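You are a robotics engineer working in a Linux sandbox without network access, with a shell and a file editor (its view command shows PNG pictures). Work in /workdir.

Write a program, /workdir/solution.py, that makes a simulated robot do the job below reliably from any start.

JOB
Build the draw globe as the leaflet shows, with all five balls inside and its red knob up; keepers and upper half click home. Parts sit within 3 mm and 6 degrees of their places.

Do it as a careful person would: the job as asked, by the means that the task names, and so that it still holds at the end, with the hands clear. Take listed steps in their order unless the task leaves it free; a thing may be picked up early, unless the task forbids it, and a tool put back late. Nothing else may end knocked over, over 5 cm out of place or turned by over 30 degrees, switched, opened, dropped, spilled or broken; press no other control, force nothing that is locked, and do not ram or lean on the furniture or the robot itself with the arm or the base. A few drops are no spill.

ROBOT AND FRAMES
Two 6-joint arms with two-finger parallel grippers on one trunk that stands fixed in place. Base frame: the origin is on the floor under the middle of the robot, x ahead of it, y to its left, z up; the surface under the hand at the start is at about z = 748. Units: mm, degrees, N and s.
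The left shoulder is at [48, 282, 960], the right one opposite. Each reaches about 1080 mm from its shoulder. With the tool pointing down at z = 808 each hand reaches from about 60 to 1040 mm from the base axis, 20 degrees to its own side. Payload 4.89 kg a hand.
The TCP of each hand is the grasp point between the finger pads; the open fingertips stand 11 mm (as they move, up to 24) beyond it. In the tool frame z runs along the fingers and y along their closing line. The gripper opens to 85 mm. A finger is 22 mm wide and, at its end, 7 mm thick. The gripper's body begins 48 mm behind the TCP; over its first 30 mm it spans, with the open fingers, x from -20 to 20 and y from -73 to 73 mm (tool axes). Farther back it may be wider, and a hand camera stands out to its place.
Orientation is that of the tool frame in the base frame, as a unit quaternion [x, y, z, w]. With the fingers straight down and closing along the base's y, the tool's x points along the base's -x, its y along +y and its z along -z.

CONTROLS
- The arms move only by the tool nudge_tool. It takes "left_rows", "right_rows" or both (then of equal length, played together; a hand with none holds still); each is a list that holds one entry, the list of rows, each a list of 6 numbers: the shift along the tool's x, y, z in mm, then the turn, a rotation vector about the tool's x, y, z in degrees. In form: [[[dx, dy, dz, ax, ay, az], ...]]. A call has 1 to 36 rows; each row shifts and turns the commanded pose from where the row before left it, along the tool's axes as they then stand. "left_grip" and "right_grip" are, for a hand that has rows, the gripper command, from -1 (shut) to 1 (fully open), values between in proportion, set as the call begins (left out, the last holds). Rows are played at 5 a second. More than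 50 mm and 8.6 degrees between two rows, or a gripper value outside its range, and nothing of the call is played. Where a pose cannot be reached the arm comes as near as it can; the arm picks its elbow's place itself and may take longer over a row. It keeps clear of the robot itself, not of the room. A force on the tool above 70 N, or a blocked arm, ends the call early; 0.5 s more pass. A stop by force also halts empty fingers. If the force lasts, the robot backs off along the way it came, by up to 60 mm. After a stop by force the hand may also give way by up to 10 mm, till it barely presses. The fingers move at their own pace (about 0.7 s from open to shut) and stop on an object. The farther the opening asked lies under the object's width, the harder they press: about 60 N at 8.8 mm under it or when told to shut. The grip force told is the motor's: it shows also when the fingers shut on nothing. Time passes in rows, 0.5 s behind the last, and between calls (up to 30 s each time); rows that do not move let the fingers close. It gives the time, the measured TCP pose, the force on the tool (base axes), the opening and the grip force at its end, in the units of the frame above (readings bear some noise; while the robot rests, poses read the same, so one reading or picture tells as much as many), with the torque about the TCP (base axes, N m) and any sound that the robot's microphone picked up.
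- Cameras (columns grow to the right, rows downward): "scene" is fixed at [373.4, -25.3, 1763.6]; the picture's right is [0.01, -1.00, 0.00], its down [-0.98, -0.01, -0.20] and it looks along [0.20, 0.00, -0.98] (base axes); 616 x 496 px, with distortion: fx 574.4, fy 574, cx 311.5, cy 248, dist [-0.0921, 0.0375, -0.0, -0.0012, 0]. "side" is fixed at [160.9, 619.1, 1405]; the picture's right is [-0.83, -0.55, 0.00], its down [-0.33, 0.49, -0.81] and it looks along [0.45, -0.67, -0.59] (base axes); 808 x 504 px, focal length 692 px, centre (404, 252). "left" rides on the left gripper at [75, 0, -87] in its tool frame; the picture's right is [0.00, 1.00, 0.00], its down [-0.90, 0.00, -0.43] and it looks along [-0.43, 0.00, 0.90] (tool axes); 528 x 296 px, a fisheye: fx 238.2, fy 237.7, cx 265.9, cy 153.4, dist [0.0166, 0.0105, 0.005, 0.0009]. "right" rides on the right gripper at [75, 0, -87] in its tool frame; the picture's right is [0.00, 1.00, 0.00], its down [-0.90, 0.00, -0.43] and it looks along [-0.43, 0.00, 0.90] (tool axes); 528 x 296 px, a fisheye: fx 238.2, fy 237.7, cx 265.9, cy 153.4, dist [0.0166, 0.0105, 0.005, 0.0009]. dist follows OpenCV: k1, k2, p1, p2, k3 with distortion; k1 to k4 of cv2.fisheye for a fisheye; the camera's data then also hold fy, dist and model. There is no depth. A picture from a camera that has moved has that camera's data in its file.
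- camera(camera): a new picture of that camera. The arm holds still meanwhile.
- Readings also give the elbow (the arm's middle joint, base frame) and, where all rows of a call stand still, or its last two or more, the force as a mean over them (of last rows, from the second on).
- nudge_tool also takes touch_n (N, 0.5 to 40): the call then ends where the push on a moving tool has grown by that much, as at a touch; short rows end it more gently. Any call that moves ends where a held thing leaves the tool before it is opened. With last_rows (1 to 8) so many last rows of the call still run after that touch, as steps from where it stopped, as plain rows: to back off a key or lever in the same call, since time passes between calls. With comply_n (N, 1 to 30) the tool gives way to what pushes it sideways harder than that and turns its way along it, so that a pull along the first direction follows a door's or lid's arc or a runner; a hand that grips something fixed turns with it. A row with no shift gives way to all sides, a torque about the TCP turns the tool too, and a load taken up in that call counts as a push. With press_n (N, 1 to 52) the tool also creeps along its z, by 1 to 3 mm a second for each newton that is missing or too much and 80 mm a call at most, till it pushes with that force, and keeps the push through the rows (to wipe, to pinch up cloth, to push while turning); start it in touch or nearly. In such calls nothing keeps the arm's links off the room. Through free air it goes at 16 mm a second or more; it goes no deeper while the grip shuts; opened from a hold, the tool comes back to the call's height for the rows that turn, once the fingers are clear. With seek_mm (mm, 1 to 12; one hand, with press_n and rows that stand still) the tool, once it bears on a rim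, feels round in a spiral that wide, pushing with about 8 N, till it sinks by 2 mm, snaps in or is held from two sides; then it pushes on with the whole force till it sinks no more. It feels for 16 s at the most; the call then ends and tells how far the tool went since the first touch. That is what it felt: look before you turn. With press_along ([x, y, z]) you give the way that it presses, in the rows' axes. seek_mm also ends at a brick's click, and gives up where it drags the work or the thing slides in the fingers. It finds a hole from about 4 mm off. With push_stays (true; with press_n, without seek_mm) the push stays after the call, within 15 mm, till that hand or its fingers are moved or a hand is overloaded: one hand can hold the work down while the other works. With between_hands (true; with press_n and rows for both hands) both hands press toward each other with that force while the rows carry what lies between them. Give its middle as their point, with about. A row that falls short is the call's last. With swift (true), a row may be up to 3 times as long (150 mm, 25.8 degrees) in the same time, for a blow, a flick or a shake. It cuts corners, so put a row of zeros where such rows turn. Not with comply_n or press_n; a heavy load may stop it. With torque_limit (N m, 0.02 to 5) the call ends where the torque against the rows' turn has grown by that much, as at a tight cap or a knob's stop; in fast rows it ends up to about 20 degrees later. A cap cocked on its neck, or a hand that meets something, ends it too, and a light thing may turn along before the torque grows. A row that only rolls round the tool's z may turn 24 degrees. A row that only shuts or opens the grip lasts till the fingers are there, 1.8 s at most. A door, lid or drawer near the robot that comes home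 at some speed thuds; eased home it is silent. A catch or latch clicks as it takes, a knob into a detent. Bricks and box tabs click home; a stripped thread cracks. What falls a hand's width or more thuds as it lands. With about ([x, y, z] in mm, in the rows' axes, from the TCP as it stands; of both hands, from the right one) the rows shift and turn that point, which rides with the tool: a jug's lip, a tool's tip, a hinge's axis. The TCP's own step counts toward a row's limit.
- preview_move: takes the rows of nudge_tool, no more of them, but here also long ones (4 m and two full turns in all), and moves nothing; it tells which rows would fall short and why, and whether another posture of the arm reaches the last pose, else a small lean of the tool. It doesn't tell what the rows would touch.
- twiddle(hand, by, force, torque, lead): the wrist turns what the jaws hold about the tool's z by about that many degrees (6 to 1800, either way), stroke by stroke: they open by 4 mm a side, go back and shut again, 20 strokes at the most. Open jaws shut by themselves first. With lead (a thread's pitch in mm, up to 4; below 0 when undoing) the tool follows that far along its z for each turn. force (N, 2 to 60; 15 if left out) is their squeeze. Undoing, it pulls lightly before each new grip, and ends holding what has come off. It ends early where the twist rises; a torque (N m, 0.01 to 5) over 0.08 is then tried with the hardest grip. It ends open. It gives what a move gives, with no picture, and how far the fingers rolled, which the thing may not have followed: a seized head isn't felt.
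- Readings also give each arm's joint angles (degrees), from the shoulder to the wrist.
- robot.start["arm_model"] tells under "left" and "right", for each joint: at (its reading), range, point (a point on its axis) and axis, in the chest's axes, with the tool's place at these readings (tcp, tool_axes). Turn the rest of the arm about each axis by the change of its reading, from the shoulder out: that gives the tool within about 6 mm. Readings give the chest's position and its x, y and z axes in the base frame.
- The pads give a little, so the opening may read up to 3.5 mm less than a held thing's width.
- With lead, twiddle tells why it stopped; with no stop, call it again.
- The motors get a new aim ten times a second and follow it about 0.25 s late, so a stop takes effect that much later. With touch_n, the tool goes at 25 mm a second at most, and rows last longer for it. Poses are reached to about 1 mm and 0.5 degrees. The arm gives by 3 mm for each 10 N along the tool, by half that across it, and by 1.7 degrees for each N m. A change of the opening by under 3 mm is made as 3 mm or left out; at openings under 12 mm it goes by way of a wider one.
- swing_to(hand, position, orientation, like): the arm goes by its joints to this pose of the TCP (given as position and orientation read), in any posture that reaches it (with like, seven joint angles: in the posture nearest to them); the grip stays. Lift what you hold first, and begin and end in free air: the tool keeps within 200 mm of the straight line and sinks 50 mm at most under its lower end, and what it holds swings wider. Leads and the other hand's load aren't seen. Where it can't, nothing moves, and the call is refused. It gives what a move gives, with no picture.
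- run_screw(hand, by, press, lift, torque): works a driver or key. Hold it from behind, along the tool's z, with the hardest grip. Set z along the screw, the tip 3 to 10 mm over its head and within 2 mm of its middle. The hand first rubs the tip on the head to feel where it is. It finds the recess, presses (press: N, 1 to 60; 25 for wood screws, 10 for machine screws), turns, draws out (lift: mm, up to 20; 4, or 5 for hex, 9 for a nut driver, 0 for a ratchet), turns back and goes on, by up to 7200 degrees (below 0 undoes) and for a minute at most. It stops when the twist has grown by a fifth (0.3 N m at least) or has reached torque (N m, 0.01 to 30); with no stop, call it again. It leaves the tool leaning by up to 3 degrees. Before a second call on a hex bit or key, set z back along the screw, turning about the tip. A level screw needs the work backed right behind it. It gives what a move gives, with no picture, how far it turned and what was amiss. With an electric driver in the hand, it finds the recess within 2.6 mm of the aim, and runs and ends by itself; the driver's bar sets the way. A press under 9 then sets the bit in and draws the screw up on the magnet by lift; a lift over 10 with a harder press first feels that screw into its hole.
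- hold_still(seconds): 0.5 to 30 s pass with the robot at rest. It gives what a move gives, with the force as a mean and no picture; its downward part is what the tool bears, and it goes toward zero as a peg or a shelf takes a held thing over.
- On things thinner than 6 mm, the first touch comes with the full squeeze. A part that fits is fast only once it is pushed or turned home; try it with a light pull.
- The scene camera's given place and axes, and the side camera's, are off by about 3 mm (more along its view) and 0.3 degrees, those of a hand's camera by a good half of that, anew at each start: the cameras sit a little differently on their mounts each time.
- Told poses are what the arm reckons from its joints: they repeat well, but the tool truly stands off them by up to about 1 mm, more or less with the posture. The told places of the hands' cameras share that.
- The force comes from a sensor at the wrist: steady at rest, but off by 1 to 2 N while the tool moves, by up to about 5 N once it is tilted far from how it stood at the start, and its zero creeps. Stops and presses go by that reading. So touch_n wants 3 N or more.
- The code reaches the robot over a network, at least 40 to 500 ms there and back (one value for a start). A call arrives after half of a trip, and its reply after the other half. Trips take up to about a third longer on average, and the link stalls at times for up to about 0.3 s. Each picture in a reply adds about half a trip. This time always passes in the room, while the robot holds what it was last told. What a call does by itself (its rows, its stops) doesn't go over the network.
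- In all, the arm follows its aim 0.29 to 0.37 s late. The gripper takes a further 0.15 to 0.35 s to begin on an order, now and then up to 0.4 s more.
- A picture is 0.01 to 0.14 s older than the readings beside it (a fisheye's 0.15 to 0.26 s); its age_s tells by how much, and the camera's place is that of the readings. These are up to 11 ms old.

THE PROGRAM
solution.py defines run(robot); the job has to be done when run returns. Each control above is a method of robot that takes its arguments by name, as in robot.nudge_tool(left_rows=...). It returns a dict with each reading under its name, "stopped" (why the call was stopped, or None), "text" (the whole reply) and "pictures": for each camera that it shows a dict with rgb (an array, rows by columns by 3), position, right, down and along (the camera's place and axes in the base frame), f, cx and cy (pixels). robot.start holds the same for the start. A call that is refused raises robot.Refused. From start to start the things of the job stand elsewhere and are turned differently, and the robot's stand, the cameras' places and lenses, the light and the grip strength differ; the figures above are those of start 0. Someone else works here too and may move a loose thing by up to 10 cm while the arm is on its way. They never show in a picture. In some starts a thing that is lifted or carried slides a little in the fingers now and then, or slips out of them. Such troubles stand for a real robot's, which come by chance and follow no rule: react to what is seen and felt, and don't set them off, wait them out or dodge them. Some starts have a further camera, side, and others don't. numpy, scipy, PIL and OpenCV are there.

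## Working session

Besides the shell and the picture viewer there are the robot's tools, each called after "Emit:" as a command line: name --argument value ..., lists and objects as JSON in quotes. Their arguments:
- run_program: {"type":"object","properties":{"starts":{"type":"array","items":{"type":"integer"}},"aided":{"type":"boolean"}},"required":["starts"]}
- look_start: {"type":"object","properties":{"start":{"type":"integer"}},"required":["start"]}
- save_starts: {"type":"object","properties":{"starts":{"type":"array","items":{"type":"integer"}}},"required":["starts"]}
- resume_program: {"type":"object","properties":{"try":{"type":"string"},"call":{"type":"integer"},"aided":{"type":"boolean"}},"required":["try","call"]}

Start 0 reads:
t: 0.0
left_position: [643.4, 235.6, 1060.5]
left_orientation: [0.0, 1.0, 0.0, 0.0]
left_contact_force: [0.0, 0.0, 0.0]
left_ft_torque: [0.0, 0.0, 0.0]
left_finger_gap: 85.3
left_gripper_force: 0.1
left_joint angles: [4.9, 15.1, 0.0, 84.8, 99.9, 90.0, 4.9]
left_elbow: [170.1, 404.2, 1370.1]
right_position: [599.2, -277.0, 1092.2]
right_orientation: [0.0, 1.0, 0.0, 0.0]
right_contact_force: [0.0, 0.0, 0.0]
right_ft_torque: [0.0, 0.0, 0.0]
right_finger_gap: 85.3
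right_gripper_force: 0.0
right_joint angles: [1.0, 7.1, 0.0, 89.9, 97.0, 90.0, 1.0]
right_elbow: [111.9, -412.0, 1382.1]
chest position: [-0.1, -0.0, 960.1]
chest axes: [[1.0, -0.0002, 0.0], [0.0002, 1.0, 0.0], [0.0, 0.0, 1.0]]
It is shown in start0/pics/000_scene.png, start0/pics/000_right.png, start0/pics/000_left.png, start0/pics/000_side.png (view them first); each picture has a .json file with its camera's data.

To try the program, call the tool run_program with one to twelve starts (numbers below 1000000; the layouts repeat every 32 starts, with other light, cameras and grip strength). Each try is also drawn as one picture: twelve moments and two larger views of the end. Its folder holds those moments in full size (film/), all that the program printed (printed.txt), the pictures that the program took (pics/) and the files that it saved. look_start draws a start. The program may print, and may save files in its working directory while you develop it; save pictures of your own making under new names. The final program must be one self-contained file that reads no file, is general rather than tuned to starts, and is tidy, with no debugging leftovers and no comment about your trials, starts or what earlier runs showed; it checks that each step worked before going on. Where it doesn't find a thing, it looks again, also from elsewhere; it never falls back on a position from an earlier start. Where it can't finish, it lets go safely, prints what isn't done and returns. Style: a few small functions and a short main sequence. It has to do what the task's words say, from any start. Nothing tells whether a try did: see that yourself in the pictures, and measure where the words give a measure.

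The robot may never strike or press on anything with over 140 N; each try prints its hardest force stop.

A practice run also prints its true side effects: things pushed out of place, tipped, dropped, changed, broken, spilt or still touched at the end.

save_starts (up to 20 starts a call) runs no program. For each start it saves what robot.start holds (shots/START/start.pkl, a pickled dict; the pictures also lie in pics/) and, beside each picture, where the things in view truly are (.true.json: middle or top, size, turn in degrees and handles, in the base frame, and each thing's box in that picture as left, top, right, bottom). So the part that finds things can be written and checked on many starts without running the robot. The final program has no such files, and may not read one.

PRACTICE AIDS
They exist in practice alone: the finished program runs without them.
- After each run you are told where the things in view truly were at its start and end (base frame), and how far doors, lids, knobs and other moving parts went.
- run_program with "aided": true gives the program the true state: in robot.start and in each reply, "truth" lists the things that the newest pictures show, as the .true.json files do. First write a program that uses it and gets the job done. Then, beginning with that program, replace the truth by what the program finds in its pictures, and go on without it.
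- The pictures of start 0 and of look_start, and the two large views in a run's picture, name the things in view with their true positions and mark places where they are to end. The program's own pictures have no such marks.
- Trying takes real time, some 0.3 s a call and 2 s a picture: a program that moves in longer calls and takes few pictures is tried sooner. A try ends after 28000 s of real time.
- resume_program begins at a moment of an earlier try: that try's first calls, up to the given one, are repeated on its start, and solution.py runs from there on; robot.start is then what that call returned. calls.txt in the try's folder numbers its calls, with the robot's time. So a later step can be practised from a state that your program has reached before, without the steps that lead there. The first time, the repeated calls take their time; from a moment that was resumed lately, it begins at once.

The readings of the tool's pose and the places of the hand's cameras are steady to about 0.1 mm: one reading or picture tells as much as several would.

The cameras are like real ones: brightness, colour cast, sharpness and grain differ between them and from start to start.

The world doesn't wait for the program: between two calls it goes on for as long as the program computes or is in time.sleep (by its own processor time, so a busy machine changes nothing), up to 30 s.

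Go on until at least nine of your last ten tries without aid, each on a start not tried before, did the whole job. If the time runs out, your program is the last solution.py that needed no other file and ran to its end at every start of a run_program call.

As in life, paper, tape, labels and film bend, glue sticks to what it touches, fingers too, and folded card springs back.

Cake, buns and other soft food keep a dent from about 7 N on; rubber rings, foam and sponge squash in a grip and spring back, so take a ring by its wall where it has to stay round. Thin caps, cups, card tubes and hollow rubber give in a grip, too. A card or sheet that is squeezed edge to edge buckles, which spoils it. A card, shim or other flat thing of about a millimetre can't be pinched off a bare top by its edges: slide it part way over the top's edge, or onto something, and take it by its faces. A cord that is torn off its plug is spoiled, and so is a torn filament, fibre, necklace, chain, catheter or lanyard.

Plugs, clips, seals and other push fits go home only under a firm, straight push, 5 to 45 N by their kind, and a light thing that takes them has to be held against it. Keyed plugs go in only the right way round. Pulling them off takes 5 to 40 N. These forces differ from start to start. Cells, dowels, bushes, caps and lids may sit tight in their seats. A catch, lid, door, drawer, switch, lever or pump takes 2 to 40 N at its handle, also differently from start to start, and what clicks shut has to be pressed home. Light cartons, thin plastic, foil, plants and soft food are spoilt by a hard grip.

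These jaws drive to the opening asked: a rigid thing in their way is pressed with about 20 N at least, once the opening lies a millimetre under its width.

```bash
cd /workdir; ls -laR . | head -100; nproc; free -g; python3 -V
```

```text
.:
total 16
drwxr-xr-x  4 agent agent 4096 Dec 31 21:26 .
drwxr-xr-x 22 root  root  4096 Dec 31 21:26 ..
drwxr-xr-x  2 agent agent 4096 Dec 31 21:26 pics
drwxr-xr-x  3 agent agent 4096 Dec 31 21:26 start0

./pics:
total 8
drwxr-xr-x 2 agent agent 4096 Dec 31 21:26 .
drwxr-xr-x 4 agent agent 4096 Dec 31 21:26 ..

./start0:
total 12
drwxr-xr-x 3 agent agent 4096 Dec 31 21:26 .
drwxr-xr-x 4 agent agent 4096 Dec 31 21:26 ..
drwxr-xr-x 2 agent agent 4096 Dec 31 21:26 pics

./start0/pics:
total 1516
drwxr-xr-x 2 agent agent   4096 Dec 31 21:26 .
drwxr-xr-x 3 agent agent   4096 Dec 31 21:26 ..
-rw-r--r-- 1 agent agent    269 Jan  1  1970 000_left.json
-rw-r--r-- 1 agent agent 251316 Jan  1  1970 000_left.png
-rw-r--r-- 1 agent agent    265 Jan  1  1970 000_right.json
-rw-r--r-- 1 agent agent 240172 Jan  1  1970 000_right.png
-rw-r--r-- 1 agent agent    269 Jan  1  1970 000_scene.json
-rw-r--r-- 1 agent agent 411922 Jan  1  1970 000_scene.png
-rw-r--r-- 1 agent agent    197 Jan  1  1970 000_side.json
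-rw-r--r-- 1 agent agent 618033 Jan  1  1970 000_side.png
2
               total        used        free      shared  buff/cache   available
Mem:               3           0           3           0           0           3
Swap:              0           0           0
Python 3.13.15
```

View /workdir/start0/pics/000_scene.png

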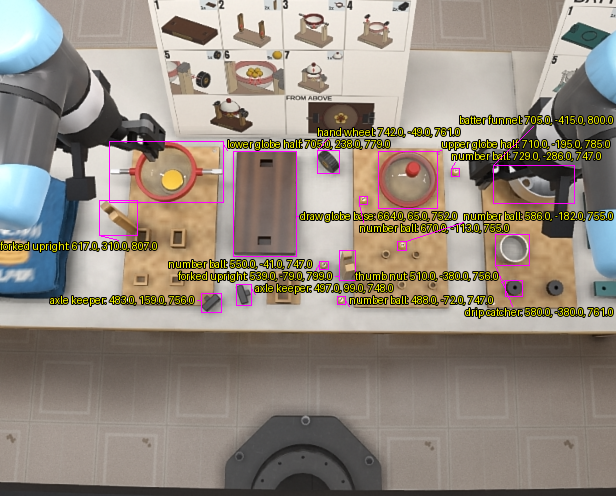

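View /workdir/start0/pics/000_side.png

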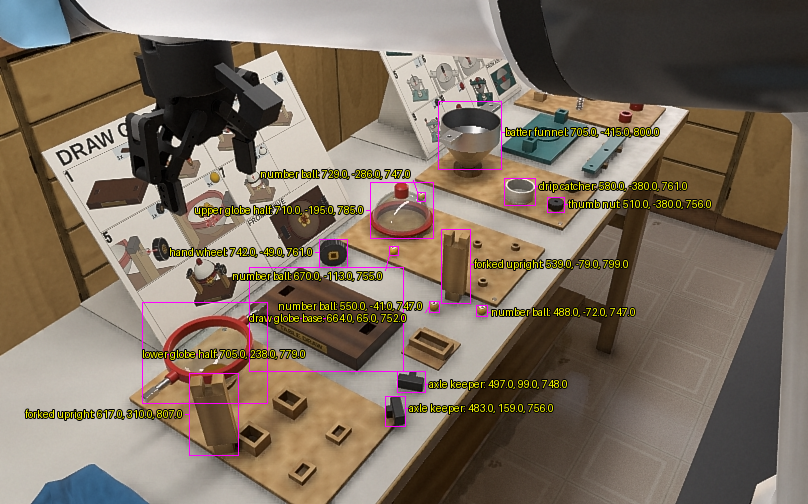

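View /workdir/start0/pics/000_left.png

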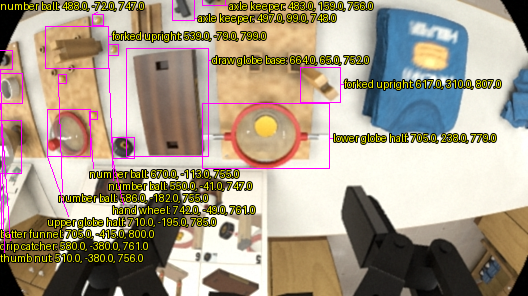

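View /workdir/start0/pics/000_right.png

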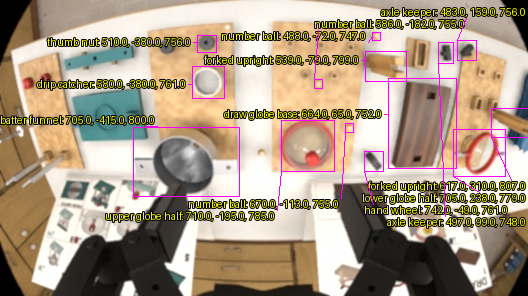

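Emit:
save_starts --starts '[0,1,2,3,4,5,6,7,8,9,10,11,12,13,14,15]'

```text
shots/0: start.pkl, pics/000_scene.true.json, pics/000_right.true.json, pics/000_left.true.json, pics/000_side.true.json
shots/1: start.pkl, pics/000_scene.true.json, pics/000_right.true.json, pics/000_left.true.json, pics/000_side.true.json
shots/2: start.pkl, pics/000_scene.true.json, pics/000_right.true.json, pics/000_left.true.json, pics/000_side.true.json
shots/3: start.pkl, pics/000_scene.true.json, pics/000_right.true.json, pics/000_left.true.json, pics/000_side.true.json
shots/4: start.pkl, pics/000_scene.true.json, pics/000_right.true.json, pics/000_left.true.json, pics/000_side.true.json
shots/5: start.pkl, pics/000_scene.true.json, pics/000_right.true.json, pics/000_left.true.json, pics/000_side.true.json
shots/6: start.pkl, pics/000_scene.true.json, pics/000_right.true.json, pics/000_left.true.json, pics/000_side.true.json
shots/7: start.pkl, pics/000_scene.true.json, pics/000_right.true.json, pics/000_left.true.json, pics/000_side.true.json
shots/8: start.pkl, pics/000_scene.true.json, pics/000_right.true.json, pics/000_left.true.json, pics/000_side.true.json
shots/9: start.pkl, pics/000_scene.true.json, pics/000_right.true.json, pics/000_left.true.json, pics/000_side.true.json
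shots/10: start.pkl, pics/000_scene.true.json, pics/000_right.true.json, pics/000_left.true.json, pics/000_side.true.json
shots/11: start.pkl, pics/000_scene.true.json, pics/000_right.true.json, pics/000_left.true.json, pics/000_side.true.json
shots/12: start.pkl, pics/000_scene.true.json, pics/000_right.true.json, pics/000_left.true.json, pics/000_side.true.json
shots/13: start.pkl, pics/000_scene.true.json, pics/000_right.true.json, pics/000_left.true.json, pics/000_side.true.json
shots/14: start.pkl, pics/000_scene.true.json, pics/000_right.true.json, pics/000_left.true.json, pics/000_side.true.json
shots/15: start.pkl, pics/000_scene.true.json, pics/000_right.true.json, pics/000_left.true.json, pics/000_side.true.json
```

```bash
cd /workdir; cat start0/pics/*.json; pip list 2>/dev/null; which gcc g++ cc
```

```text
{"position": [568.3, 236.7, 1147.2], "right": [0.0005, 1.0, -0.0001], "down": [0.9027, -0.0004, 0.4302], "along": [0.4302, -0.0004, -0.9027], "f": 238.2, "cx": 265.9, "cy": 153.4, "fy": 237.7, "dist": [0.0166, 0.0105, 0.005, 0.0009], "model": "fisheye", "age_s": 0.239}{"position": [525.1, -276.8, 1179.9], "right": [0.0006, 1.0, 0.0004], "down": [0.9025, -0.0007, 0.4306], "along": [0.4306, 0.0, -0.9025], "f": 238.2, "cx": 265.9, "cy": 153.4, "fy": 237.7, "dist": [0.0166, 0.0105, 0.005, 0.0009], "model": "fisheye", "age_s": 0.185}{"position": [373.4, -25.3, 1763.6], "right": [0.0098, -1.0, 0.0], "down": [-0.9797, -0.0096, -0.2004], "along": [0.2004, 0.002, -0.9797], "f": 574.4, "cx": 311.5, "cy": 248.0, "fy": 574.0, "dist": [-0.0921, 0.0375, -0.0, -0.0012, 0], "model": "radial", "age_s": 0.117}{"position": [160.9, 619.1, 1405.0], "right": [-0.8329, -0.5534, 0.0], "down": [-0.3272, 0.4924, -0.8065], "along": [0.4463, -0.6717, -0.5912], "f": 692.4, "cx": 404.0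, "cy": 252.0, "age_s": 0.123}which: no gcc in (/usr/local/sbin:/usr/local/bin:/usr/sbin:/usr/bin:/sbin:/bin)
which: no g++ in (/usr/local/sbin:/usr/local/bin:/usr/sbin:/usr/bin:/sbin:/bin)
which: no cc in (/usr/local/sbin:/usr/local/bin:/usr/sbin:/usr/bin:/sbin:/bin)
```

Emit:
save_starts --starts '[16,17,18,19,20,21,22,23,24,25,26,27,28,29,30,31]'

```text
shots/16: start.pkl, pics/000_scene.true.json, pics/000_right.true.json, pics/000_left.true.json, pics/000_side.true.json
shots/17: start.pkl, pics/000_scene.true.json, pics/000_right.true.json, pics/000_left.true.json, pics/000_side.true.json
shots/18: start.pkl, pics/000_scene.true.json, pics/000_right.true.json, pics/000_left.true.json, pics/000_side.true.json
shots/19: start.pkl, pics/000_scene.true.json, pics/000_right.true.json, pics/000_left.true.json, pics/000_side.true.json
shots/20: start.pkl, pics/000_scene.true.json, pics/000_right.true.json, pics/000_left.true.json, pics/000_side.true.json
shots/21: start.pkl, pics/000_scene.true.json, pics/000_right.true.json, pics/000_left.true.json, pics/000_side.true.json
shots/22: start.pkl, pics/000_scene.true.json, pics/000_right.true.json, pics/000_left.true.json, pics/000_side.true.json
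shots/23: start.pkl, pics/000_scene.true.json, pics/000_right.true.json, pics/000_left.true.json, pics/000_side.true.json
shots/24: start.pkl, pics/000_scene.true.json, pics/000_right.true.json, pics/000_left.true.json, pics/000_side.true.json
shots/25: start.pkl, pics/000_scene.true.json, pics/000_right.true.json, pics/000_left.true.json, pics/000_side.true.json
shots/26: start.pkl, pics/000_scene.true.json, pics/000_right.true.json, pics/000_left.true.json, pics/000_side.true.json
shots/27: start.pkl, pics/000_scene.true.json, pics/000_right.true.json, pics/000_left.true.json, pics/000_side.true.json
shots/28: start.pkl, pics/000_scene.true.json, pics/000_right.true.json, pics/000_left.true.json, pics/000_side.true.json
shots/29: start.pkl, pics/000_scene.true.json, pics/000_right.true.json, pics/000_left.true.json, pics/000_side.true.json
shots/30: start.pkl, pics/000_scene.true.json, pics/000_right.true.json, pics/000_left.true.json, pics/000_side.true.json
shots/31: start.pkl, pics/000_scene.true.json, pics/000_right.true.json, pics/000_left.true.json, pics/000_side.true.json
```

```bash
cd /workdir; ls -la shots/0 shots/0/pics; cat shots/0/pics/000_scene.true.json; python3 -c "
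import pickle,numpy,scipy,cv2,PIL
print(numpy.__version__,scipy.__version__,cv2.__version__,PIL.__version__)
s=pickle.load(open('shots/0/start.pkl','rb'))
for k,v in s.items():
    if k=='pictures':
        for c,p in v.items(): print(c,{a:(b.shape if a=='rgb' else b) for a,b in p.items()})
    else: print(k,v)
"; python3 -c "import matplotlib" ; python3 -c "import torch"; python3 -c "import sklearn"; python3 -c "import numba"
```

```text
shots/0:
total 3024
drwxr-xr-x  3 agent agent    4096 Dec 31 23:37 .
drwxr-xr-x 34 agent agent    4096 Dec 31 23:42 ..
drwxr-xr-x  2 agent agent    4096 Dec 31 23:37 pics
-rw-r--r--  1 agent agent 3081398 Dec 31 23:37 start.pkl

shots/0/pics:
total 1484
drwxr-xr-x 2 agent agent   4096 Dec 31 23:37 .
drwxr-xr-x 3 agent agent   4096 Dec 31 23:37 ..
-rw-r--r-- 1 agent agent    269 Jan  1  1970 000_left.json
-rw-r--r-- 1 agent agent 234946 Jan  1  1970 000_left.png
-rw-r--r-- 1 agent agent   2732 Jan  1  1970 000_left.true.json
-rw-r--r-- 1 agent agent    265 Jan  1  1970 000_right.json
-rw-r--r-- 1 agent agent 218985 Jan  1  1970 000_right.png
-rw-r--r-- 1 agent agent   2718 Jan  1  1970 000_right.true.json
-rw-r--r-- 1 agent agent    269 Jan  1  1970 000_scene.json
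-rw-r--r-- 1 agent agent 398673 Jan  1  1970 000_scene.png
-rw-r--r-- 1 agent agent   2790 Jan  1  1970 000_scene.true.json
-rw-r--r-- 1 agent agent    197 Jan  1  1970 000_side.json
-rw-r--r-- 1 agent agent 615074 Jan  1  1970 000_side.png
-rw-r--r-- 1 agent agent   2762 Jan  1  1970 000_side.true.json
{"time_s": 0.0, "things": [{"name": "draw globe base", "centre": [664.0, 65.0, 752.0], "size": [190.0, 110.0, 24.0], "yaw": -180.0, "tilt": 0, "foot_top_z": [740.0, 764.0], "box": [233, 151, 296, 256]}, {"name": "forked upright", "centre": [617.0, 310.0, 807.0], "size": [14.0, 34.0, 118.0], "yaw": -48.0, "tilt": 1, "foot_top_z": [748.0, 866.0], "box": [99, 200, 137, 235]}, {"name": "forked upright", "centre": [539.0, -79.0, 799.0], "size": [14.0, 34.0, 118.0], "yaw": -79.0, "tilt": 0, "foot_top_z": [740.0, 857.0], "box": [339, 250, 355, 280]}, {"name": "lower globe half", "centre": [705.0, 238.0, 779.0], "size": [200.0, 108.0, 63.0], "yaw": -90.0, "tilt": 0, "foot_top_z": [748.0, 811.0], "box": [109, 141, 223, 202]}, {"name": "number ball", "centre": [488.0, -72.0, 747.0], "size": [15.0, 15.0, 15.0], "yaw": -140.0, "tilt": 0, "foot_top_z": [740.0, 755.0], "box": [337, 296, 345, 304]}, {"name": "number ball", "centre": [670.0, -113.0, 755.0], "size": [15.0, 15.0, 15.0], "yaw": -159.0, "tilt": 0, "foot_top_z": [748.0, 763.0], "box": [359, 196, 367, 204]}, {"name": "number ball", "centre": [550.0, -41.0, 747.0], "size": [15.0, 15.0, 15.0], "yaw": -144.0, "tilt": 0, "foot_top_z": [740.0, 755.0], "box": [319, 261, 328, 269]}, {"name": "number ball", "centre": [729.0, -286.0, 747.0], "size": [15.0, 15.0, 15.0], "yaw": -175.0, "tilt": 0, "foot_top_z": [740.0, 755.0], "box": [451, 168, 459, 176]}, {"name": "number ball", "centre": [586.0, -182.0, 755.0], "size": [15.0, 15.0, 15.0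], "yaw": -18.0, "tilt": 0, "foot_top_z": [748.0, 763.0], "box": [397, 241, 406, 250]}, {"name": "hand wheel", "centre": [742.0, -49.0, 761.0], "size": [16.0, 43.0, 43.0], "yaw": -46.0, "tilt": 0, "foot_top_z": [740.0, 783.0], "box": [317, 150, 339, 173]}, {"name": "axle keeper", "centre": [483.0, 159.0, 756.0], "size": [16.0, 34.0, 21.0], "yaw": -108.0, "tilt": 90, "foot_top_z": [748.0, 764.0], "box": [201, 293, 221, 312]}, {"name": "axle keeper", "centre": [497.0, 99.0, 748.0], "size": [16.0, 34.0, 21.0], "yaw": -70.0, "tilt": 90, "foot_top_z": [740.0, 756.0], "box": [236, 284, 251, 305]}, {"name": "upper globe half", "centre": [710.0, -195.0, 785.0], "size": [108.0, 108.0, 75.0], "yaw": -90.0, "tilt": 0, "foot_top_z": [748.0, 823.0], "box": [378, 151, 437, 208]}, {"name": "batter funnel", "centre": [705.0, -415.0, 800.0], "size": [186.0, 107.0, 105.0], "yaw": -90.0, "tilt": 0, "foot_top_z": [748.0, 853.0], "box": [493, 165, 574, 203]}, {"name": "drip catcher", "centre": [580.0, -380.0, 761.0], "size": [52.0, 52.0, 26.0], "yaw": -90.0, "tilt": 0, "foot_top_z": [748.0, 774.0], "box": [495, 234, 529, 265]}, {"name": "thumb nut", "centre": [510.0, -380.0, 756.0], "size": [28.0, 28.0, 17.0], "yaw": -90.0, "tilt": 0, "foot_top_z": [748.0, 765.0], "box": [505, 280, 522, 296]}]}2.3.5 1.16.1 4.12.0 12.3.0
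stopped None
text t: 0.0
left_position: [643.4, 235.6, 1060.5]
left_orientation: [0.0, 1.0, 0.0, 0.0]
left_contact_force: [0.0, 0.0, 0.0]
left_ft_torque: [0.0, 0.0, 0.0]
left_finger_gap: 85.3
left_gripper_force: 0.1
left_joint angles: [4.9, 15.1, 0.0, 84.8, 99.9, 90.0, 4.9]
left_elbow: [170.1, 404.2, 1370.1]
right_position: [599.2, -277.0, 1092.2]
right_orientation: [0.0, 1.0, 0.0, 0.0]
right_contact_force: [0.0, 0.0, 0.0]
right_ft_torque: [0.0, 0.0, 0.0]
right_finger_gap: 85.3
right_gripper_force: 0.0
right_joint angles: [1.0, 7.1, 0.0, 89.9, 97.0, 90.0, 1.0]
right_elbow: [111.9, -412.0, 1382.1]
chest position: [-0.1, -0.0, 960.1]
chest axes: [[1.0, -0.0002, 0.0], [0.0002, 1.0, 0.0], [0.0, 0.0, 1.0]]
t 0.0
left_position [643.4, 235.6, 1060.5]
left_orientation [0.0, 1.0, 0.0, 0.0]
left_contact_force [0.0, 0.0, 0.0]
left_ft_torque [0.0, 0.0, 0.0]
left_finger_gap 85.3
left_gripper_force 0.1
left_joint angles [4.9, 15.1, 0.0, 84.8, 99.9, 90.0, 4.9]
left_elbow [170.1, 404.2, 1370.1]
right_position [599.2, -277.0, 1092.2]
right_orientation [0.0, 1.0, 0.0, 0.0]
right_contact_force [0.0, 0.0, 0.0]
right_ft_torque [0.0, 0.0, 0.0]
right_finger_gap 85.3
right_gripper_force 0.0
right_joint angles [1.0, 7.1, 0.0, 89.9, 97.0, 90.0, 1.0]
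right_elbow [111.9, -412.0, 1382.1]
chest position [-0.1, -0.0, 960.1]
chest axes [[1.0, -0.0002, 0.0], [0.0002, 1.0, 0.0], [0.0, 0.0, 1.0]]
scene {'position': array([ 373.4,  -25.3, 1763.6]), 'right': array([ 0.0098, -1.    ,  0.    ]), 'down': array([-0.9797, -0.0096, -0.2004]), 'along': array([ 0.2004,  0.002 , -0.9797]), 'f': 574.4, 'cx': 311.5, 'cy': 248.0, 'fy': 574.0, 'dist': array([-0.0921,  0.0375, -0.    , -0.0012,  0.    ]), 'model': 'radial', 'age_s': 0.117, 'rgb': (496, 616, 3)}
right {'position': array([ 525.1, -276.8, 1179.9]), 'right': array([6.e-04, 1.e+00, 4.e-04]), 'down': array([ 9.025e-01, -7.000e-04,  4.306e-01]), 'along': array([ 0.4306,  0.    , -0.9025]), 'f': 238.2, 'cx': 265.9, 'cy': 153.4, 'fy': 237.7, 'dist': array([0.0166, 0.0105, 0.005 , 0.0009]), 'model': 'fisheye', 'age_s': 0.185, 'rgb': (296, 528, 3)}
left {'position': array([ 568.3,  236.7, 1147.2]), 'right': array([ 5.e-04,  1.e+00, -1.e-04]), 'down': array([ 9.027e-01, -4.000e-04,  4.302e-01]), 'along': array([ 4.302e-01, -4.000e-04, -9.027e-01]), 'f': 238.2, 'cx': 265.9, 'cy': 153.4, 'fy': 237.7, 'dist': array([0.0166, 0.0105, 0.005 , 0.0009]), 'model': 'fisheye', 'age_s': 0.239, 'rgb': (296, 528, 3)}
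side {'position': array([ 160.9,  619.1, 1405. ]), 'right': array([-0.8329, -0.5534,  0.    ]), 'down': array([-0.3272,  0.4924, -0.8065]), 'along': array([ 0.4463, -0.6717, -0.5912]), 'f': 692.4, 'cx': 404.0, 'cy': 252.0, 'age_s': 0.123, 'rgb': (504, 808, 3)}
arm_model {'left': {'at': [4.87, 15.13, 0.0, 84.81, 99.92, 89.99, 4.86], 'range': [[-170.0, 170.0], [-95.0, 112.0], [0.0, 0.0], [2.0, 164.0], [-66.0, 273.0], [-170.0, 170.0], [-175.0, 175.0]], 'point': [[60.0, 420.0, 0.0], [48.3, 282.5, 0.0], [48.3, 282.5, 0.0], [169.9, 403.6, 410.3], [554.7, 370.8, 342.6], [543.9, 244.3, 342.6], [643.5, 235.8, 242.5]], 'axis': [[0.0, 0.0, -1.0], [0.0849, 0.9964, 0.0], [0.0, 0.0, 0.0], [0.0849, 0.9964, 0.0], [-0.0849, -0.9964, 0.0], [0.9964, -0.0849, -0.0003], [0.0003, 0.0001, 1.0]], 'slides': [False, False, False, False, False, False, False], 'tcp': [643.4, 235.8, 100.5], 'tool_axes': [[-1.0, 0.0002, 0.0003], [0.0002, 1.0, -0.0001], [-0.0003, -0.0001, -1.0]]}, 'right': {'at': [0.96, 7.06, 0.0, 89.9, 96.97, 89.99, 0.97], 'range': [[-170.0, 170.0], [-95.0, 112.0], [0.0, 0.0], [2.0, 164.0], [-66.0, 273.0], [-170.0, 170.0], [-175.0, 175.0]], 'point': [[60.0, -420.0, 0.0], [57.7, -282.0, 0.0], [57.7, -282.0, 0.0], [112.1, -412.1, 421.8], [501.2, -405.6, 374.3], [499.0, -278.6, 374.3], [599.0, -276.9, 274.3]], 'axis': [[0.0, 0.0, 1.0], [-0.0167, 0.9999, 0.0], [0.0, 0.0, 0.0], [-0.0167, 0.9999, 0.0], [0.0167, -0.9999, 0.0], [-0.9999, -0.0167, -0.0003], [0.0003, 0.0002, -1.0]], 'slides': [False, False, False, False, False, False, False], 'tcp': [599.1, -276.9, 132.3], 'tool_axes': [[-1.0, 0.0001, -0.0003], [0.0001, 1.0, 0.0002], [0.0003, 0.0002, -1.0]]}}Traceback (most recent call last):
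  File "<string>", line 1, in <module>
    import matplotlib
ModuleNotFoundError: No module named 'matplotlib'
Traceback (most recent call last):
  File "<string>", line 1, in <module>
    import torch
ModuleNotFoundError: No module named 'torch'
Traceback (most recent call last):
  File "<string>", line 1, in <module>
    import sklearn
ModuleNotFoundError: No module named 'sklearn'
Traceback (most recent call last):
  File "<string>", line 1, in <module>
    import numba
ModuleNotFoundError: No module named 'numba'
```

```bash
cd /workdir; mkdir -p v; cat > crop.py <<'E'
import sys,cv2
f,x0,y0,x1,y1,s,o=sys.argv[1],*map(int,sys.argv[2:7]),sys.argv[7]
im=cv2.imread(f)[y0:y1,x0:x1]
cv2.imwrite(o,cv2.resize(im,None,fx=s,fy=s,interpolation=cv2.INTER_CUBIC))
E
python3 crop.py shots/0/pics/000_scene.png 90 0 470 330 4 v/a.png; python3 crop.py shots/0/pics/000_side.png 30 50 560 504 3 v/b.png
python3 - <<'E'
import json,glob,pickle
for s in range(32):
    T={}
    st=pickle.load(open(f'/workdir/shots/{s}/start.pkl','rb'))
    print('==',s,st['left_position'],st['right_position'],st['chest position'],st['pictures']['scene']['position'], st['pictures']['side']['position'])
    for c in ['scene','left','right','side']:
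        for t in json.load(open(f'/workdir/shots/{s}/pics/000_{c}.true.json'))['things']:
            T[(t['name'],tuple(t['centre']))]=t
    if s<5:
      for k in sorted(T):
        t=T[k]; print('  ',t['name'],t['centre'],t['size'],t['yaw'],t['tilt'],t['foot_top_z'],{a:b for a,b in t.items() if a not in('name','centre','size','yaw','tilt','foot_top_z','box')})
E
```

```text
== 0 [643.4, 235.6, 1060.5] [599.2, -277.0, 1092.2] [-0.1, -0.0, 960.1] [ 373.4  -25.3 1763.6] [ 160.9  619.1 1405. ]
   axle keeper [483.0, 159.0, 756.0] [16.0, 34.0, 21.0] -108.0 90 [748.0, 764.0] {}
   axle keeper [497.0, 99.0, 748.0] [16.0, 34.0, 21.0] -70.0 90 [740.0, 756.0] {}
   batter funnel [705.0, -415.0, 800.0] [186.0, 107.0, 105.0] -90.0 0 [748.0, 853.0] {}
   draw globe base [664.0, 65.0, 752.0] [190.0, 110.0, 24.0] -180.0 0 [740.0, 764.0] {}
   drip catcher [580.0, -380.0, 761.0] [52.0, 52.0, 26.0] -90.0 0 [748.0, 774.0] {}
   forked upright [539.0, -79.0, 799.0] [14.0, 34.0, 118.0] -79.0 0 [740.0, 857.0] {}
   forked upright [617.0, 310.0, 807.0] [14.0, 34.0, 118.0] -48.0 1 [748.0, 866.0] {}
   hand wheel [742.0, -49.0, 761.0] [16.0, 43.0, 43.0] -46.0 0 [740.0, 783.0] {}
   lower globe half [705.0, 238.0, 779.0] [200.0, 108.0, 63.0] -90.0 0 [748.0, 811.0] {}
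   number ball [488.0, -72.0, 747.0] [15.0, 15.0, 15.0] -140.0 0 [740.0, 755.0] {}
   number ball [550.0, -41.0, 747.0] [15.0, 15.0, 15.0] -144.0 0 [740.0, 755.0] {}
   number ball [586.0, -182.0, 755.0] [15.0, 15.0, 15.0] -18.0 0 [748.0, 763.0] {}
   number ball [670.0, -113.0, 755.0] [15.0, 15.0, 15.0] -159.0 0 [748.0, 763.0] {}
   number ball [729.0, -286.0, 747.0] [15.0, 15.0, 15.0] -175.0 0 [740.0, 755.0] {}
   thumb nut [510.0, -380.0, 756.0] [28.0, 28.0, 17.0] -90.0 0 [748.0, 765.0] {}
   upper globe half [710.0, -195.0, 785.0] [108.0, 108.0, 75.0] -90.0 0 [748.0, 823.0] {}
== 1 [697.2, 225.3, 996.8] [505.4, -314.3, 1082.9] [0.2, 0.2, 960.0] [ 876.7 -456.1 1505.9] [ 285.5  -48.3 1716.6]
   axle keeper [574.0, 265.0, 756.0] [16.0, 34.0, 21.0] 49.0 90 [748.0, 764.0] {}
   axle keeper [747.0, 13.0, 748.0] [16.0, 34.0, 21.0] 139.0 90 [740.0, 756.0] {}
   draw globe base [627.0, -23.0, 752.0] [190.0, 110.0, 24.0] -92.0 0 [740.0, 764.0] {}
   draw globe leaflet [888.0, -8.0, 873.0] [420.0, 193.0, 265.0] -90.0 0 [740.0, 1005.0] {}
   folded blue t-shirt [606.0, 458.0, 791.0] [189.0, 229.0, 21.0] -90.0 0 [779.0, 804.0] {}
   folded blue t-shirt [608.0, 465.0, 771.0] [189.0, 229.0, 21.0] -89.0 0 [758.0, 783.0] {}
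   forked upright [462.0, 174.0, 799.0] [14.0, 34.0, 118.0] 114.0 0 [740.0, 857.0] {}
   forked upright [514.0, 329.0, 780.0] [14.0, 34.0, 118.0] -92.0 55 [739.0, 820.0] {}
   hand wheel [526.0, -109.0, 761.0] [16.0, 43.0, 43.0] -117.0 0 [740.0, 783.0] {}
   lower globe half [705.0, 188.0, 779.0] [200.0, 108.0, 63.0] -90.0 0 [748.0, 811.0] {}
   number ball [439.0, 63.0, 747.0] [15.0, 15.0, 15.0] 176.0 0 [740.0, 755.0] {}
   number ball [454.0, -291.0, 747.0] [15.0, 15.0, 15.0] 35.0 0 [740.0, 755.0] {}
   number ball [470.0, -120.0, 747.0] [15.0, 15.0, 15.0] 157.0 0 [740.0, 755.0] {}
   number ball [504.0, 49.0, 747.0] [15.0, 15.0, 15.0] -70.0 0 [740.0, 755.0] {}
   number ball [619.0, -160.0, 755.0] [15.0, 15.0, 15.0] -151.0 0 [748.0, 763.0] {}
   upper globe half [595.0, -261.0, 785.0] [108.0, 108.0, 75.0] -177.0 0 [748.0, 823.0] {}
== 2 [682.6, 286.2, 1000.6] [546.3, -246.1, 1055.1] [-0.1, 0.0, 960.0] [ 195.3  429.7 1602.9] [1213.7  -81.7 1503. ]
   axle keeper [594.0, -87.0, 748.0] [16.0, 34.0, 21.0] 12.0 90 [740.0, 756.0] {}
   axle keeper [807.0, -10.0, 748.0] [16.0, 34.0, 21.0] -76.0 90 [740.0, 756.0] {}
   draw globe base [690.0, -20.0, 752.0] [190.0, 110.0, 24.0] -90.0 0 [740.0, 764.0] {}
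   folded blue t-shirt [646.0, 459.0, 750.0] [189.0, 229.0, 21.0] -91.0 0 [740.0, 761.0] {}
   folded blue t-shirt [656.0, 458.0, 791.0] [189.0, 229.0, 21.0] -90.0 0 [779.0, 804.0] {}
   folded blue t-shirt [658.0, 465.0, 771.0] [189.0, 229.0, 21.0] -89.0 0 [758.0, 783.0] {}
   forked upright [502.0, -111.0, 799.0] [14.0, 34.0, 118.0] -27.0 0 [740.0, 857.0] {}
   forked upright [601.0, 311.0, 799.0] [14.0, 34.0, 118.0] -83.0 0 [740.0, 857.0] {}
   hand wheel [507.0, 70.0, 761.0] [16.0, 43.0, 43.0] -127.0 0 [740.0, 783.0] {}
   lower globe half [755.0, 188.0, 779.0] [200.0, 108.0, 63.0] -90.0 0 [748.0, 811.0] {}
   number ball [547.0, -124.0, 747.0] [15.0, 15.0, 15.0] 76.0 0 [740.0, 755.0] {}
   number ball [572.0, -210.0, 755.0] [15.0, 15.0, 15.0] 37.0 0 [748.0, 763.0] {}
   number ball [618.0, 61.0, 747.0] [15.0, 15.0, 15.0] -158.0 75 [736.0, 759.0] {}
   number ball [736.0, -330.0, 747.0] [15.0, 15.0, 15.0] -144.0 0 [740.0, 755.0] {}
   number ball [790.0, -315.0, 755.0] [15.0, 15.0, 15.0] 155.0 0 [748.0, 763.0] {}
   upper globe half [724.0, -230.0, 785.0] [108.0, 108.0, 75.0] 96.0 0 [748.0, 823.0] {}
== 3 [593.0, 268.8, 1065.5] [604.2, -298.2, 1071.7] [-0.1, 0.1, 960.1] [ 261.3  -26.5 1719.6] [ 217.8  666.8 1390.1]
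   axle keeper [507.0, 78.0, 748.0] [16.0, 34.0, 21.0] -107.0 90 [740.0, 756.0] {}
   axle keeper [569.0, 362.0, 748.0] [16.0, 34.0, 21.0] 70.0 90 [740.0, 756.0] {}
   batter funnel [755.0, -415.0, 800.0] [186.0, 107.0, 105.0] -90.0 0 [748.0, 853.0] {}
   draw globe base [707.0, 14.0, 752.0] [190.0, 110.0, 24.0] -8.0 0 [740.0, 764.0] {}
   drip catcher [630.0, -380.0, 761.0] [52.0, 52.0, 26.0] -90.0 0 [748.0, 774.0] {}
   forked upright [555.0, -38.0, 799.0] [14.0, 34.0, 118.0] -163.0 0 [740.0, 857.0] {}
   forked upright [666.0, 366.0, 799.0] [14.0, 34.0, 118.0] -96.0 0 [740.0, 857.0] {}
   hand wheel [503.0, -134.0, 761.0] [16.0, 43.0, 43.0] -165.0 0 [740.0, 783.0] {}
   lower globe half [755.0, 238.0, 779.0] [200.0, 108.0, 63.0] -90.0 0 [748.0, 811.0] {}
   number ball [521.0, 128.0, 747.0] [15.0, 15.0, 15.0] 127.0 0 [740.0, 755.0] {}
   number ball [563.0, -219.0, 755.0] [15.0, 15.0, 15.0] -9.0 0 [748.0, 763.0] {}
   number ball [597.0, -11.0, 747.0] [15.0, 15.0, 15.0] -174.0 98 [736.0, 759.0] {}
   number ball [616.0, -207.0, 763.0] [15.0, 15.0, 15.0] 179.0 0 [756.0, 771.0] {}
   number ball [691.0, -273.0, 747.0] [15.0, 15.0, 15.0] -33.0 49 [735.0, 760.0] {}
   thumb nut [560.0, -380.0, 756.0] [28.0, 28.0, 17.0] -90.0 0 [748.0, 765.0] {}
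   upper globe half [711.0, -187.0, 785.0] [108.0, 108.0, 75.0] 176.0 0 [748.0, 823.0] {}
== 4 [661.6, 293.5, 1093.1] [536.5, -159.5, 993.0] [-0.0, -0.1, 959.9] [ 203.9  187.2 1745.9] [1121.7  -47.  1607.2]
   axle keeper [610.0, 313.0, 756.0] [16.0, 34.0, 21.0] 6.0 90 [748.0, 764.0] {}
   axle keeper [675.0, 207.0, 756.0] [16.0, 34.0, 21.0] -71.0 90 [748.0, 764.0] {}
   draw globe base [723.0, 79.0, 752.0] [190.0, 110.0, 24.0] -13.0 0 [740.0, 764.0] {}
   drip catcher [630.0, -330.0, 761.0] [52.0, 52.0, 26.0] -90.0 0 [748.0, 774.0] {}
   forked upright [561.0, 410.0, 799.0] [14.0, 34.0, 118.0] -10.0 0 [740.0, 857.0] {}
   forked upright [669.0, 303.0, 807.0] [14.0, 34.0, 118.0] 31.0 0 [748.0, 865.0] {}
   hand wheel [519.0, 136.0, 761.0] [16.0, 43.0, 43.0] 134.0 0 [740.0, 783.0] {}
   lower globe half [755.0, 288.0, 779.0] [200.0, 108.0, 63.0] -90.0 0 [748.0, 811.0] {}
   number ball [527.0, -14.0, 747.0] [15.0, 15.0, 15.0] 58.0 0 [740.0, 755.0] {}
   number ball [574.0, 117.0, 747.0] [15.0, 15.0, 15.0] 162.0 33 [736.0, 759.0] {}
   number ball [604.0, -101.0, 755.0] [15.0, 15.0, 15.0] -48.0 0 [748.0, 763.0] {}
   number ball [667.0, -178.0, 755.0] [15.0, 15.0, 15.0] 165.0 0 [748.0, 763.0] {}
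   number ball [787.0, -233.0, 747.0] [15.0, 15.0, 15.0] 150.0 0 [740.0, 755.0] {}
   thumb nut [560.0, -405.0, 756.0] [28.0, 28.0, 17.0] -90.0 0 [748.0, 765.0] {}
   thumb nut [560.0, -330.0, 756.0] [28.0, 28.0, 17.0] -90.0 0 [748.0, 765.0] {}
   upper globe half [746.0, -139.0, 785.0] [108.0, 108.0, 75.0] -89.0 0 [748.0, 823.0] {}
== 5 [662.7, 280.1, 1050.9] [581.9, -192.4, 1074.5] [0.1, 0.0, 959.9] [ 276.6   46.8 1696.2] [ 126.4 -602.2 1383.7]
== 6 [629.3, 302.4, 991.2] [621.0, -183.6, 997.0] [-0.1, -0.1, 959.9] [ 202.7 -332.8 1532.3] [ 452.1  197.4 1721.7]
== 7 [522.6, 202.7, 1063.6] [514.4, -222.7, 1090.0] [0.1, -0.1, 960.1] [ 350.  -627.3 1420.2] [1158.     5.7 1503.1]
== 8 [634.9, 178.2, 1016.8] [627.9, -298.2, 1036.1] [-0.0, -0.1, 960.1] [ 984.  -340.8 1604.5] [ 187.2 -423.1 1604.5]
== 9 [707.9, 306.8, 998.9] [516.8, -216.7, 1063.9] [-0.0, -0.2, 960.0] [ 251.3  176.3 1754.4] [1156.9   47.5 1479.9]
== 10 [597.9, 170.6, 1021.7] [555.0, -351.6, 1018.0] [0.1, -0.0, 960.1] [1258.1 -185.1 1472.3] [  24.7 -737.8 1055.2]
== 11 [520.8, 207.0, 1059.7] [609.1, -234.8, 1030.2] [-0.1, -0.1, 960.0] [ 382.6 -156.5 1782.9] [1076.2  361.6 1587.4]
== 12 [556.5, 223.1, 1068.9] [692.4, -235.2, 994.6] [0.0, -0.0, 959.7] [ 267.5 -168.9 1756.6] [ 140.7  679.3 1434.8]
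== 13 [504.5, 352.0, 1050.9] [587.0, -116.6, 1065.5] [0.1, -0.0, 960.1] [ 392.1 -589.4 1326.3] [ 983.7  736.6 1326.3]
== 14 [573.3, 267.1, 983.6] [622.9, -330.2, 1070.8] [-0.0, -0.1, 959.9] [1240.5  698.1 1202.7] [1219.1 -550.6 1612.9]
== 15 [550.7, 291.7, 1054.1] [711.4, -327.0, 995.7] [0.1, 0.0, 960.0] [ 339.9 -158.8 1769.5] [ 405.8  812.3 1350.4]
== 16 [572.9, 185.0, 995.9] [713.5, -329.9, 1018.6] [-0.0, -0.0, 960.0] [1162.4  541.7 1550.9] [1034.7 -635.4 1550.9]
== 17 [523.7, 200.9, 1015.3] [667.5, -382.4, 1034.5] [0.1, 0.0, 959.9] [ 396.4 -122.4 1750.4] [ 986.6 -335.  1549.1]
== 18 [532.5, 174.0, 1023.6] [610.2, -437.3, 1051.7] [0.3, 0.0, 959.9] [ 270.9    9.3 1777.7] [1214.2  504.8 1753.7]
== 19 [664.7, 346.3, 1022.0] [693.9, -244.9, 994.3] [0.0, 0.1, 960.0] [ 427.5  247.1 1763.4] [ 253.8 -637.6 1349.9]
== 20 [566.9, 220.0, 1047.0] [579.0, -309.4, 1064.8] [0.1, 0.1, 960.1] [ 570.   -44.7 1757. ] [   2.7 -499.7 1254. ]
== 21 [590.9, 163.5, 1031.1] [595.6, -291.6, 1041.4] [0.1, -0.0, 960.0] [  61.7  547.2 1362.9] [ 207.3 -713.7 1362.9]
== 22 [694.9, 271.9, 1003.0] [686.0, -292.4, 1024.9] [0.1, 0.1, 959.9] [ 258.4 -428.6 1545.4] [1122.1  -15.5 1545.4]
== 23 [600.2, 304.1, 1010.3] [593.1, -214.9, 1061.8] [0.0, 0.1, 959.8] [ 327.9    7.3 1764.2] [ 907.8 -296.7 1639.3]
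== 24 [656.1, 460.1, 1026.1] [536.8, -160.6, 1066.5] [-0.1, -0.1, 959.9] [ 401.3  383.5 1674.1] [ 807.3 -232.1 1571.3]
== 25 [628.6, 227.3, 1045.0] [603.3, -397.5, 991.7] [-0.0, 0.2, 960.0] [ 242.2  -18.6 1728.5] [1008.1 -307.2 1600. ]
== 26 [537.3, 274.3, 1040.1] [555.5, -217.9, 1031.0] [0.1, -0.0, 960.1] [ 192.8 -672.8 1191.4] [1159.5 -118.1 1431.1]
== 27 [622.2, 402.6, 991.5] [609.5, -202.6, 1021.6] [0.1, 0.1, 960.1] [ 381.3  183.1 1770.4] [1221.9 -147.2 1420.3]
== 28 [566.6, 326.1, 1054.1] [697.3, -221.5, 983.5] [-0.1, -0.0, 960.1] [ 251.9  116.  1701.4] [1230.4  120.4 1442.3]
== 29 [572.4, 228.9, 1056.5] [598.8, -226.1, 1085.7] [0.0, -0.2, 960.2] [ 308.2   39.8 1734.8] [ 129.1  580.  1419.8]
== 30 [539.0, 150.3, 1058.5] [543.2, -247.8, 1076.5] [0.0, -0.1, 960.0] [ 169.2  586.7 1400.4] [1079.2  149.8 1594.2]
== 31 [657.5, 426.0, 1003.0] [663.5, -130.0, 1003.2] [-0.1, -0.1, 960.0] [ 346.     8.  1747.7] [ 233.7  749.9 1347.5]
```

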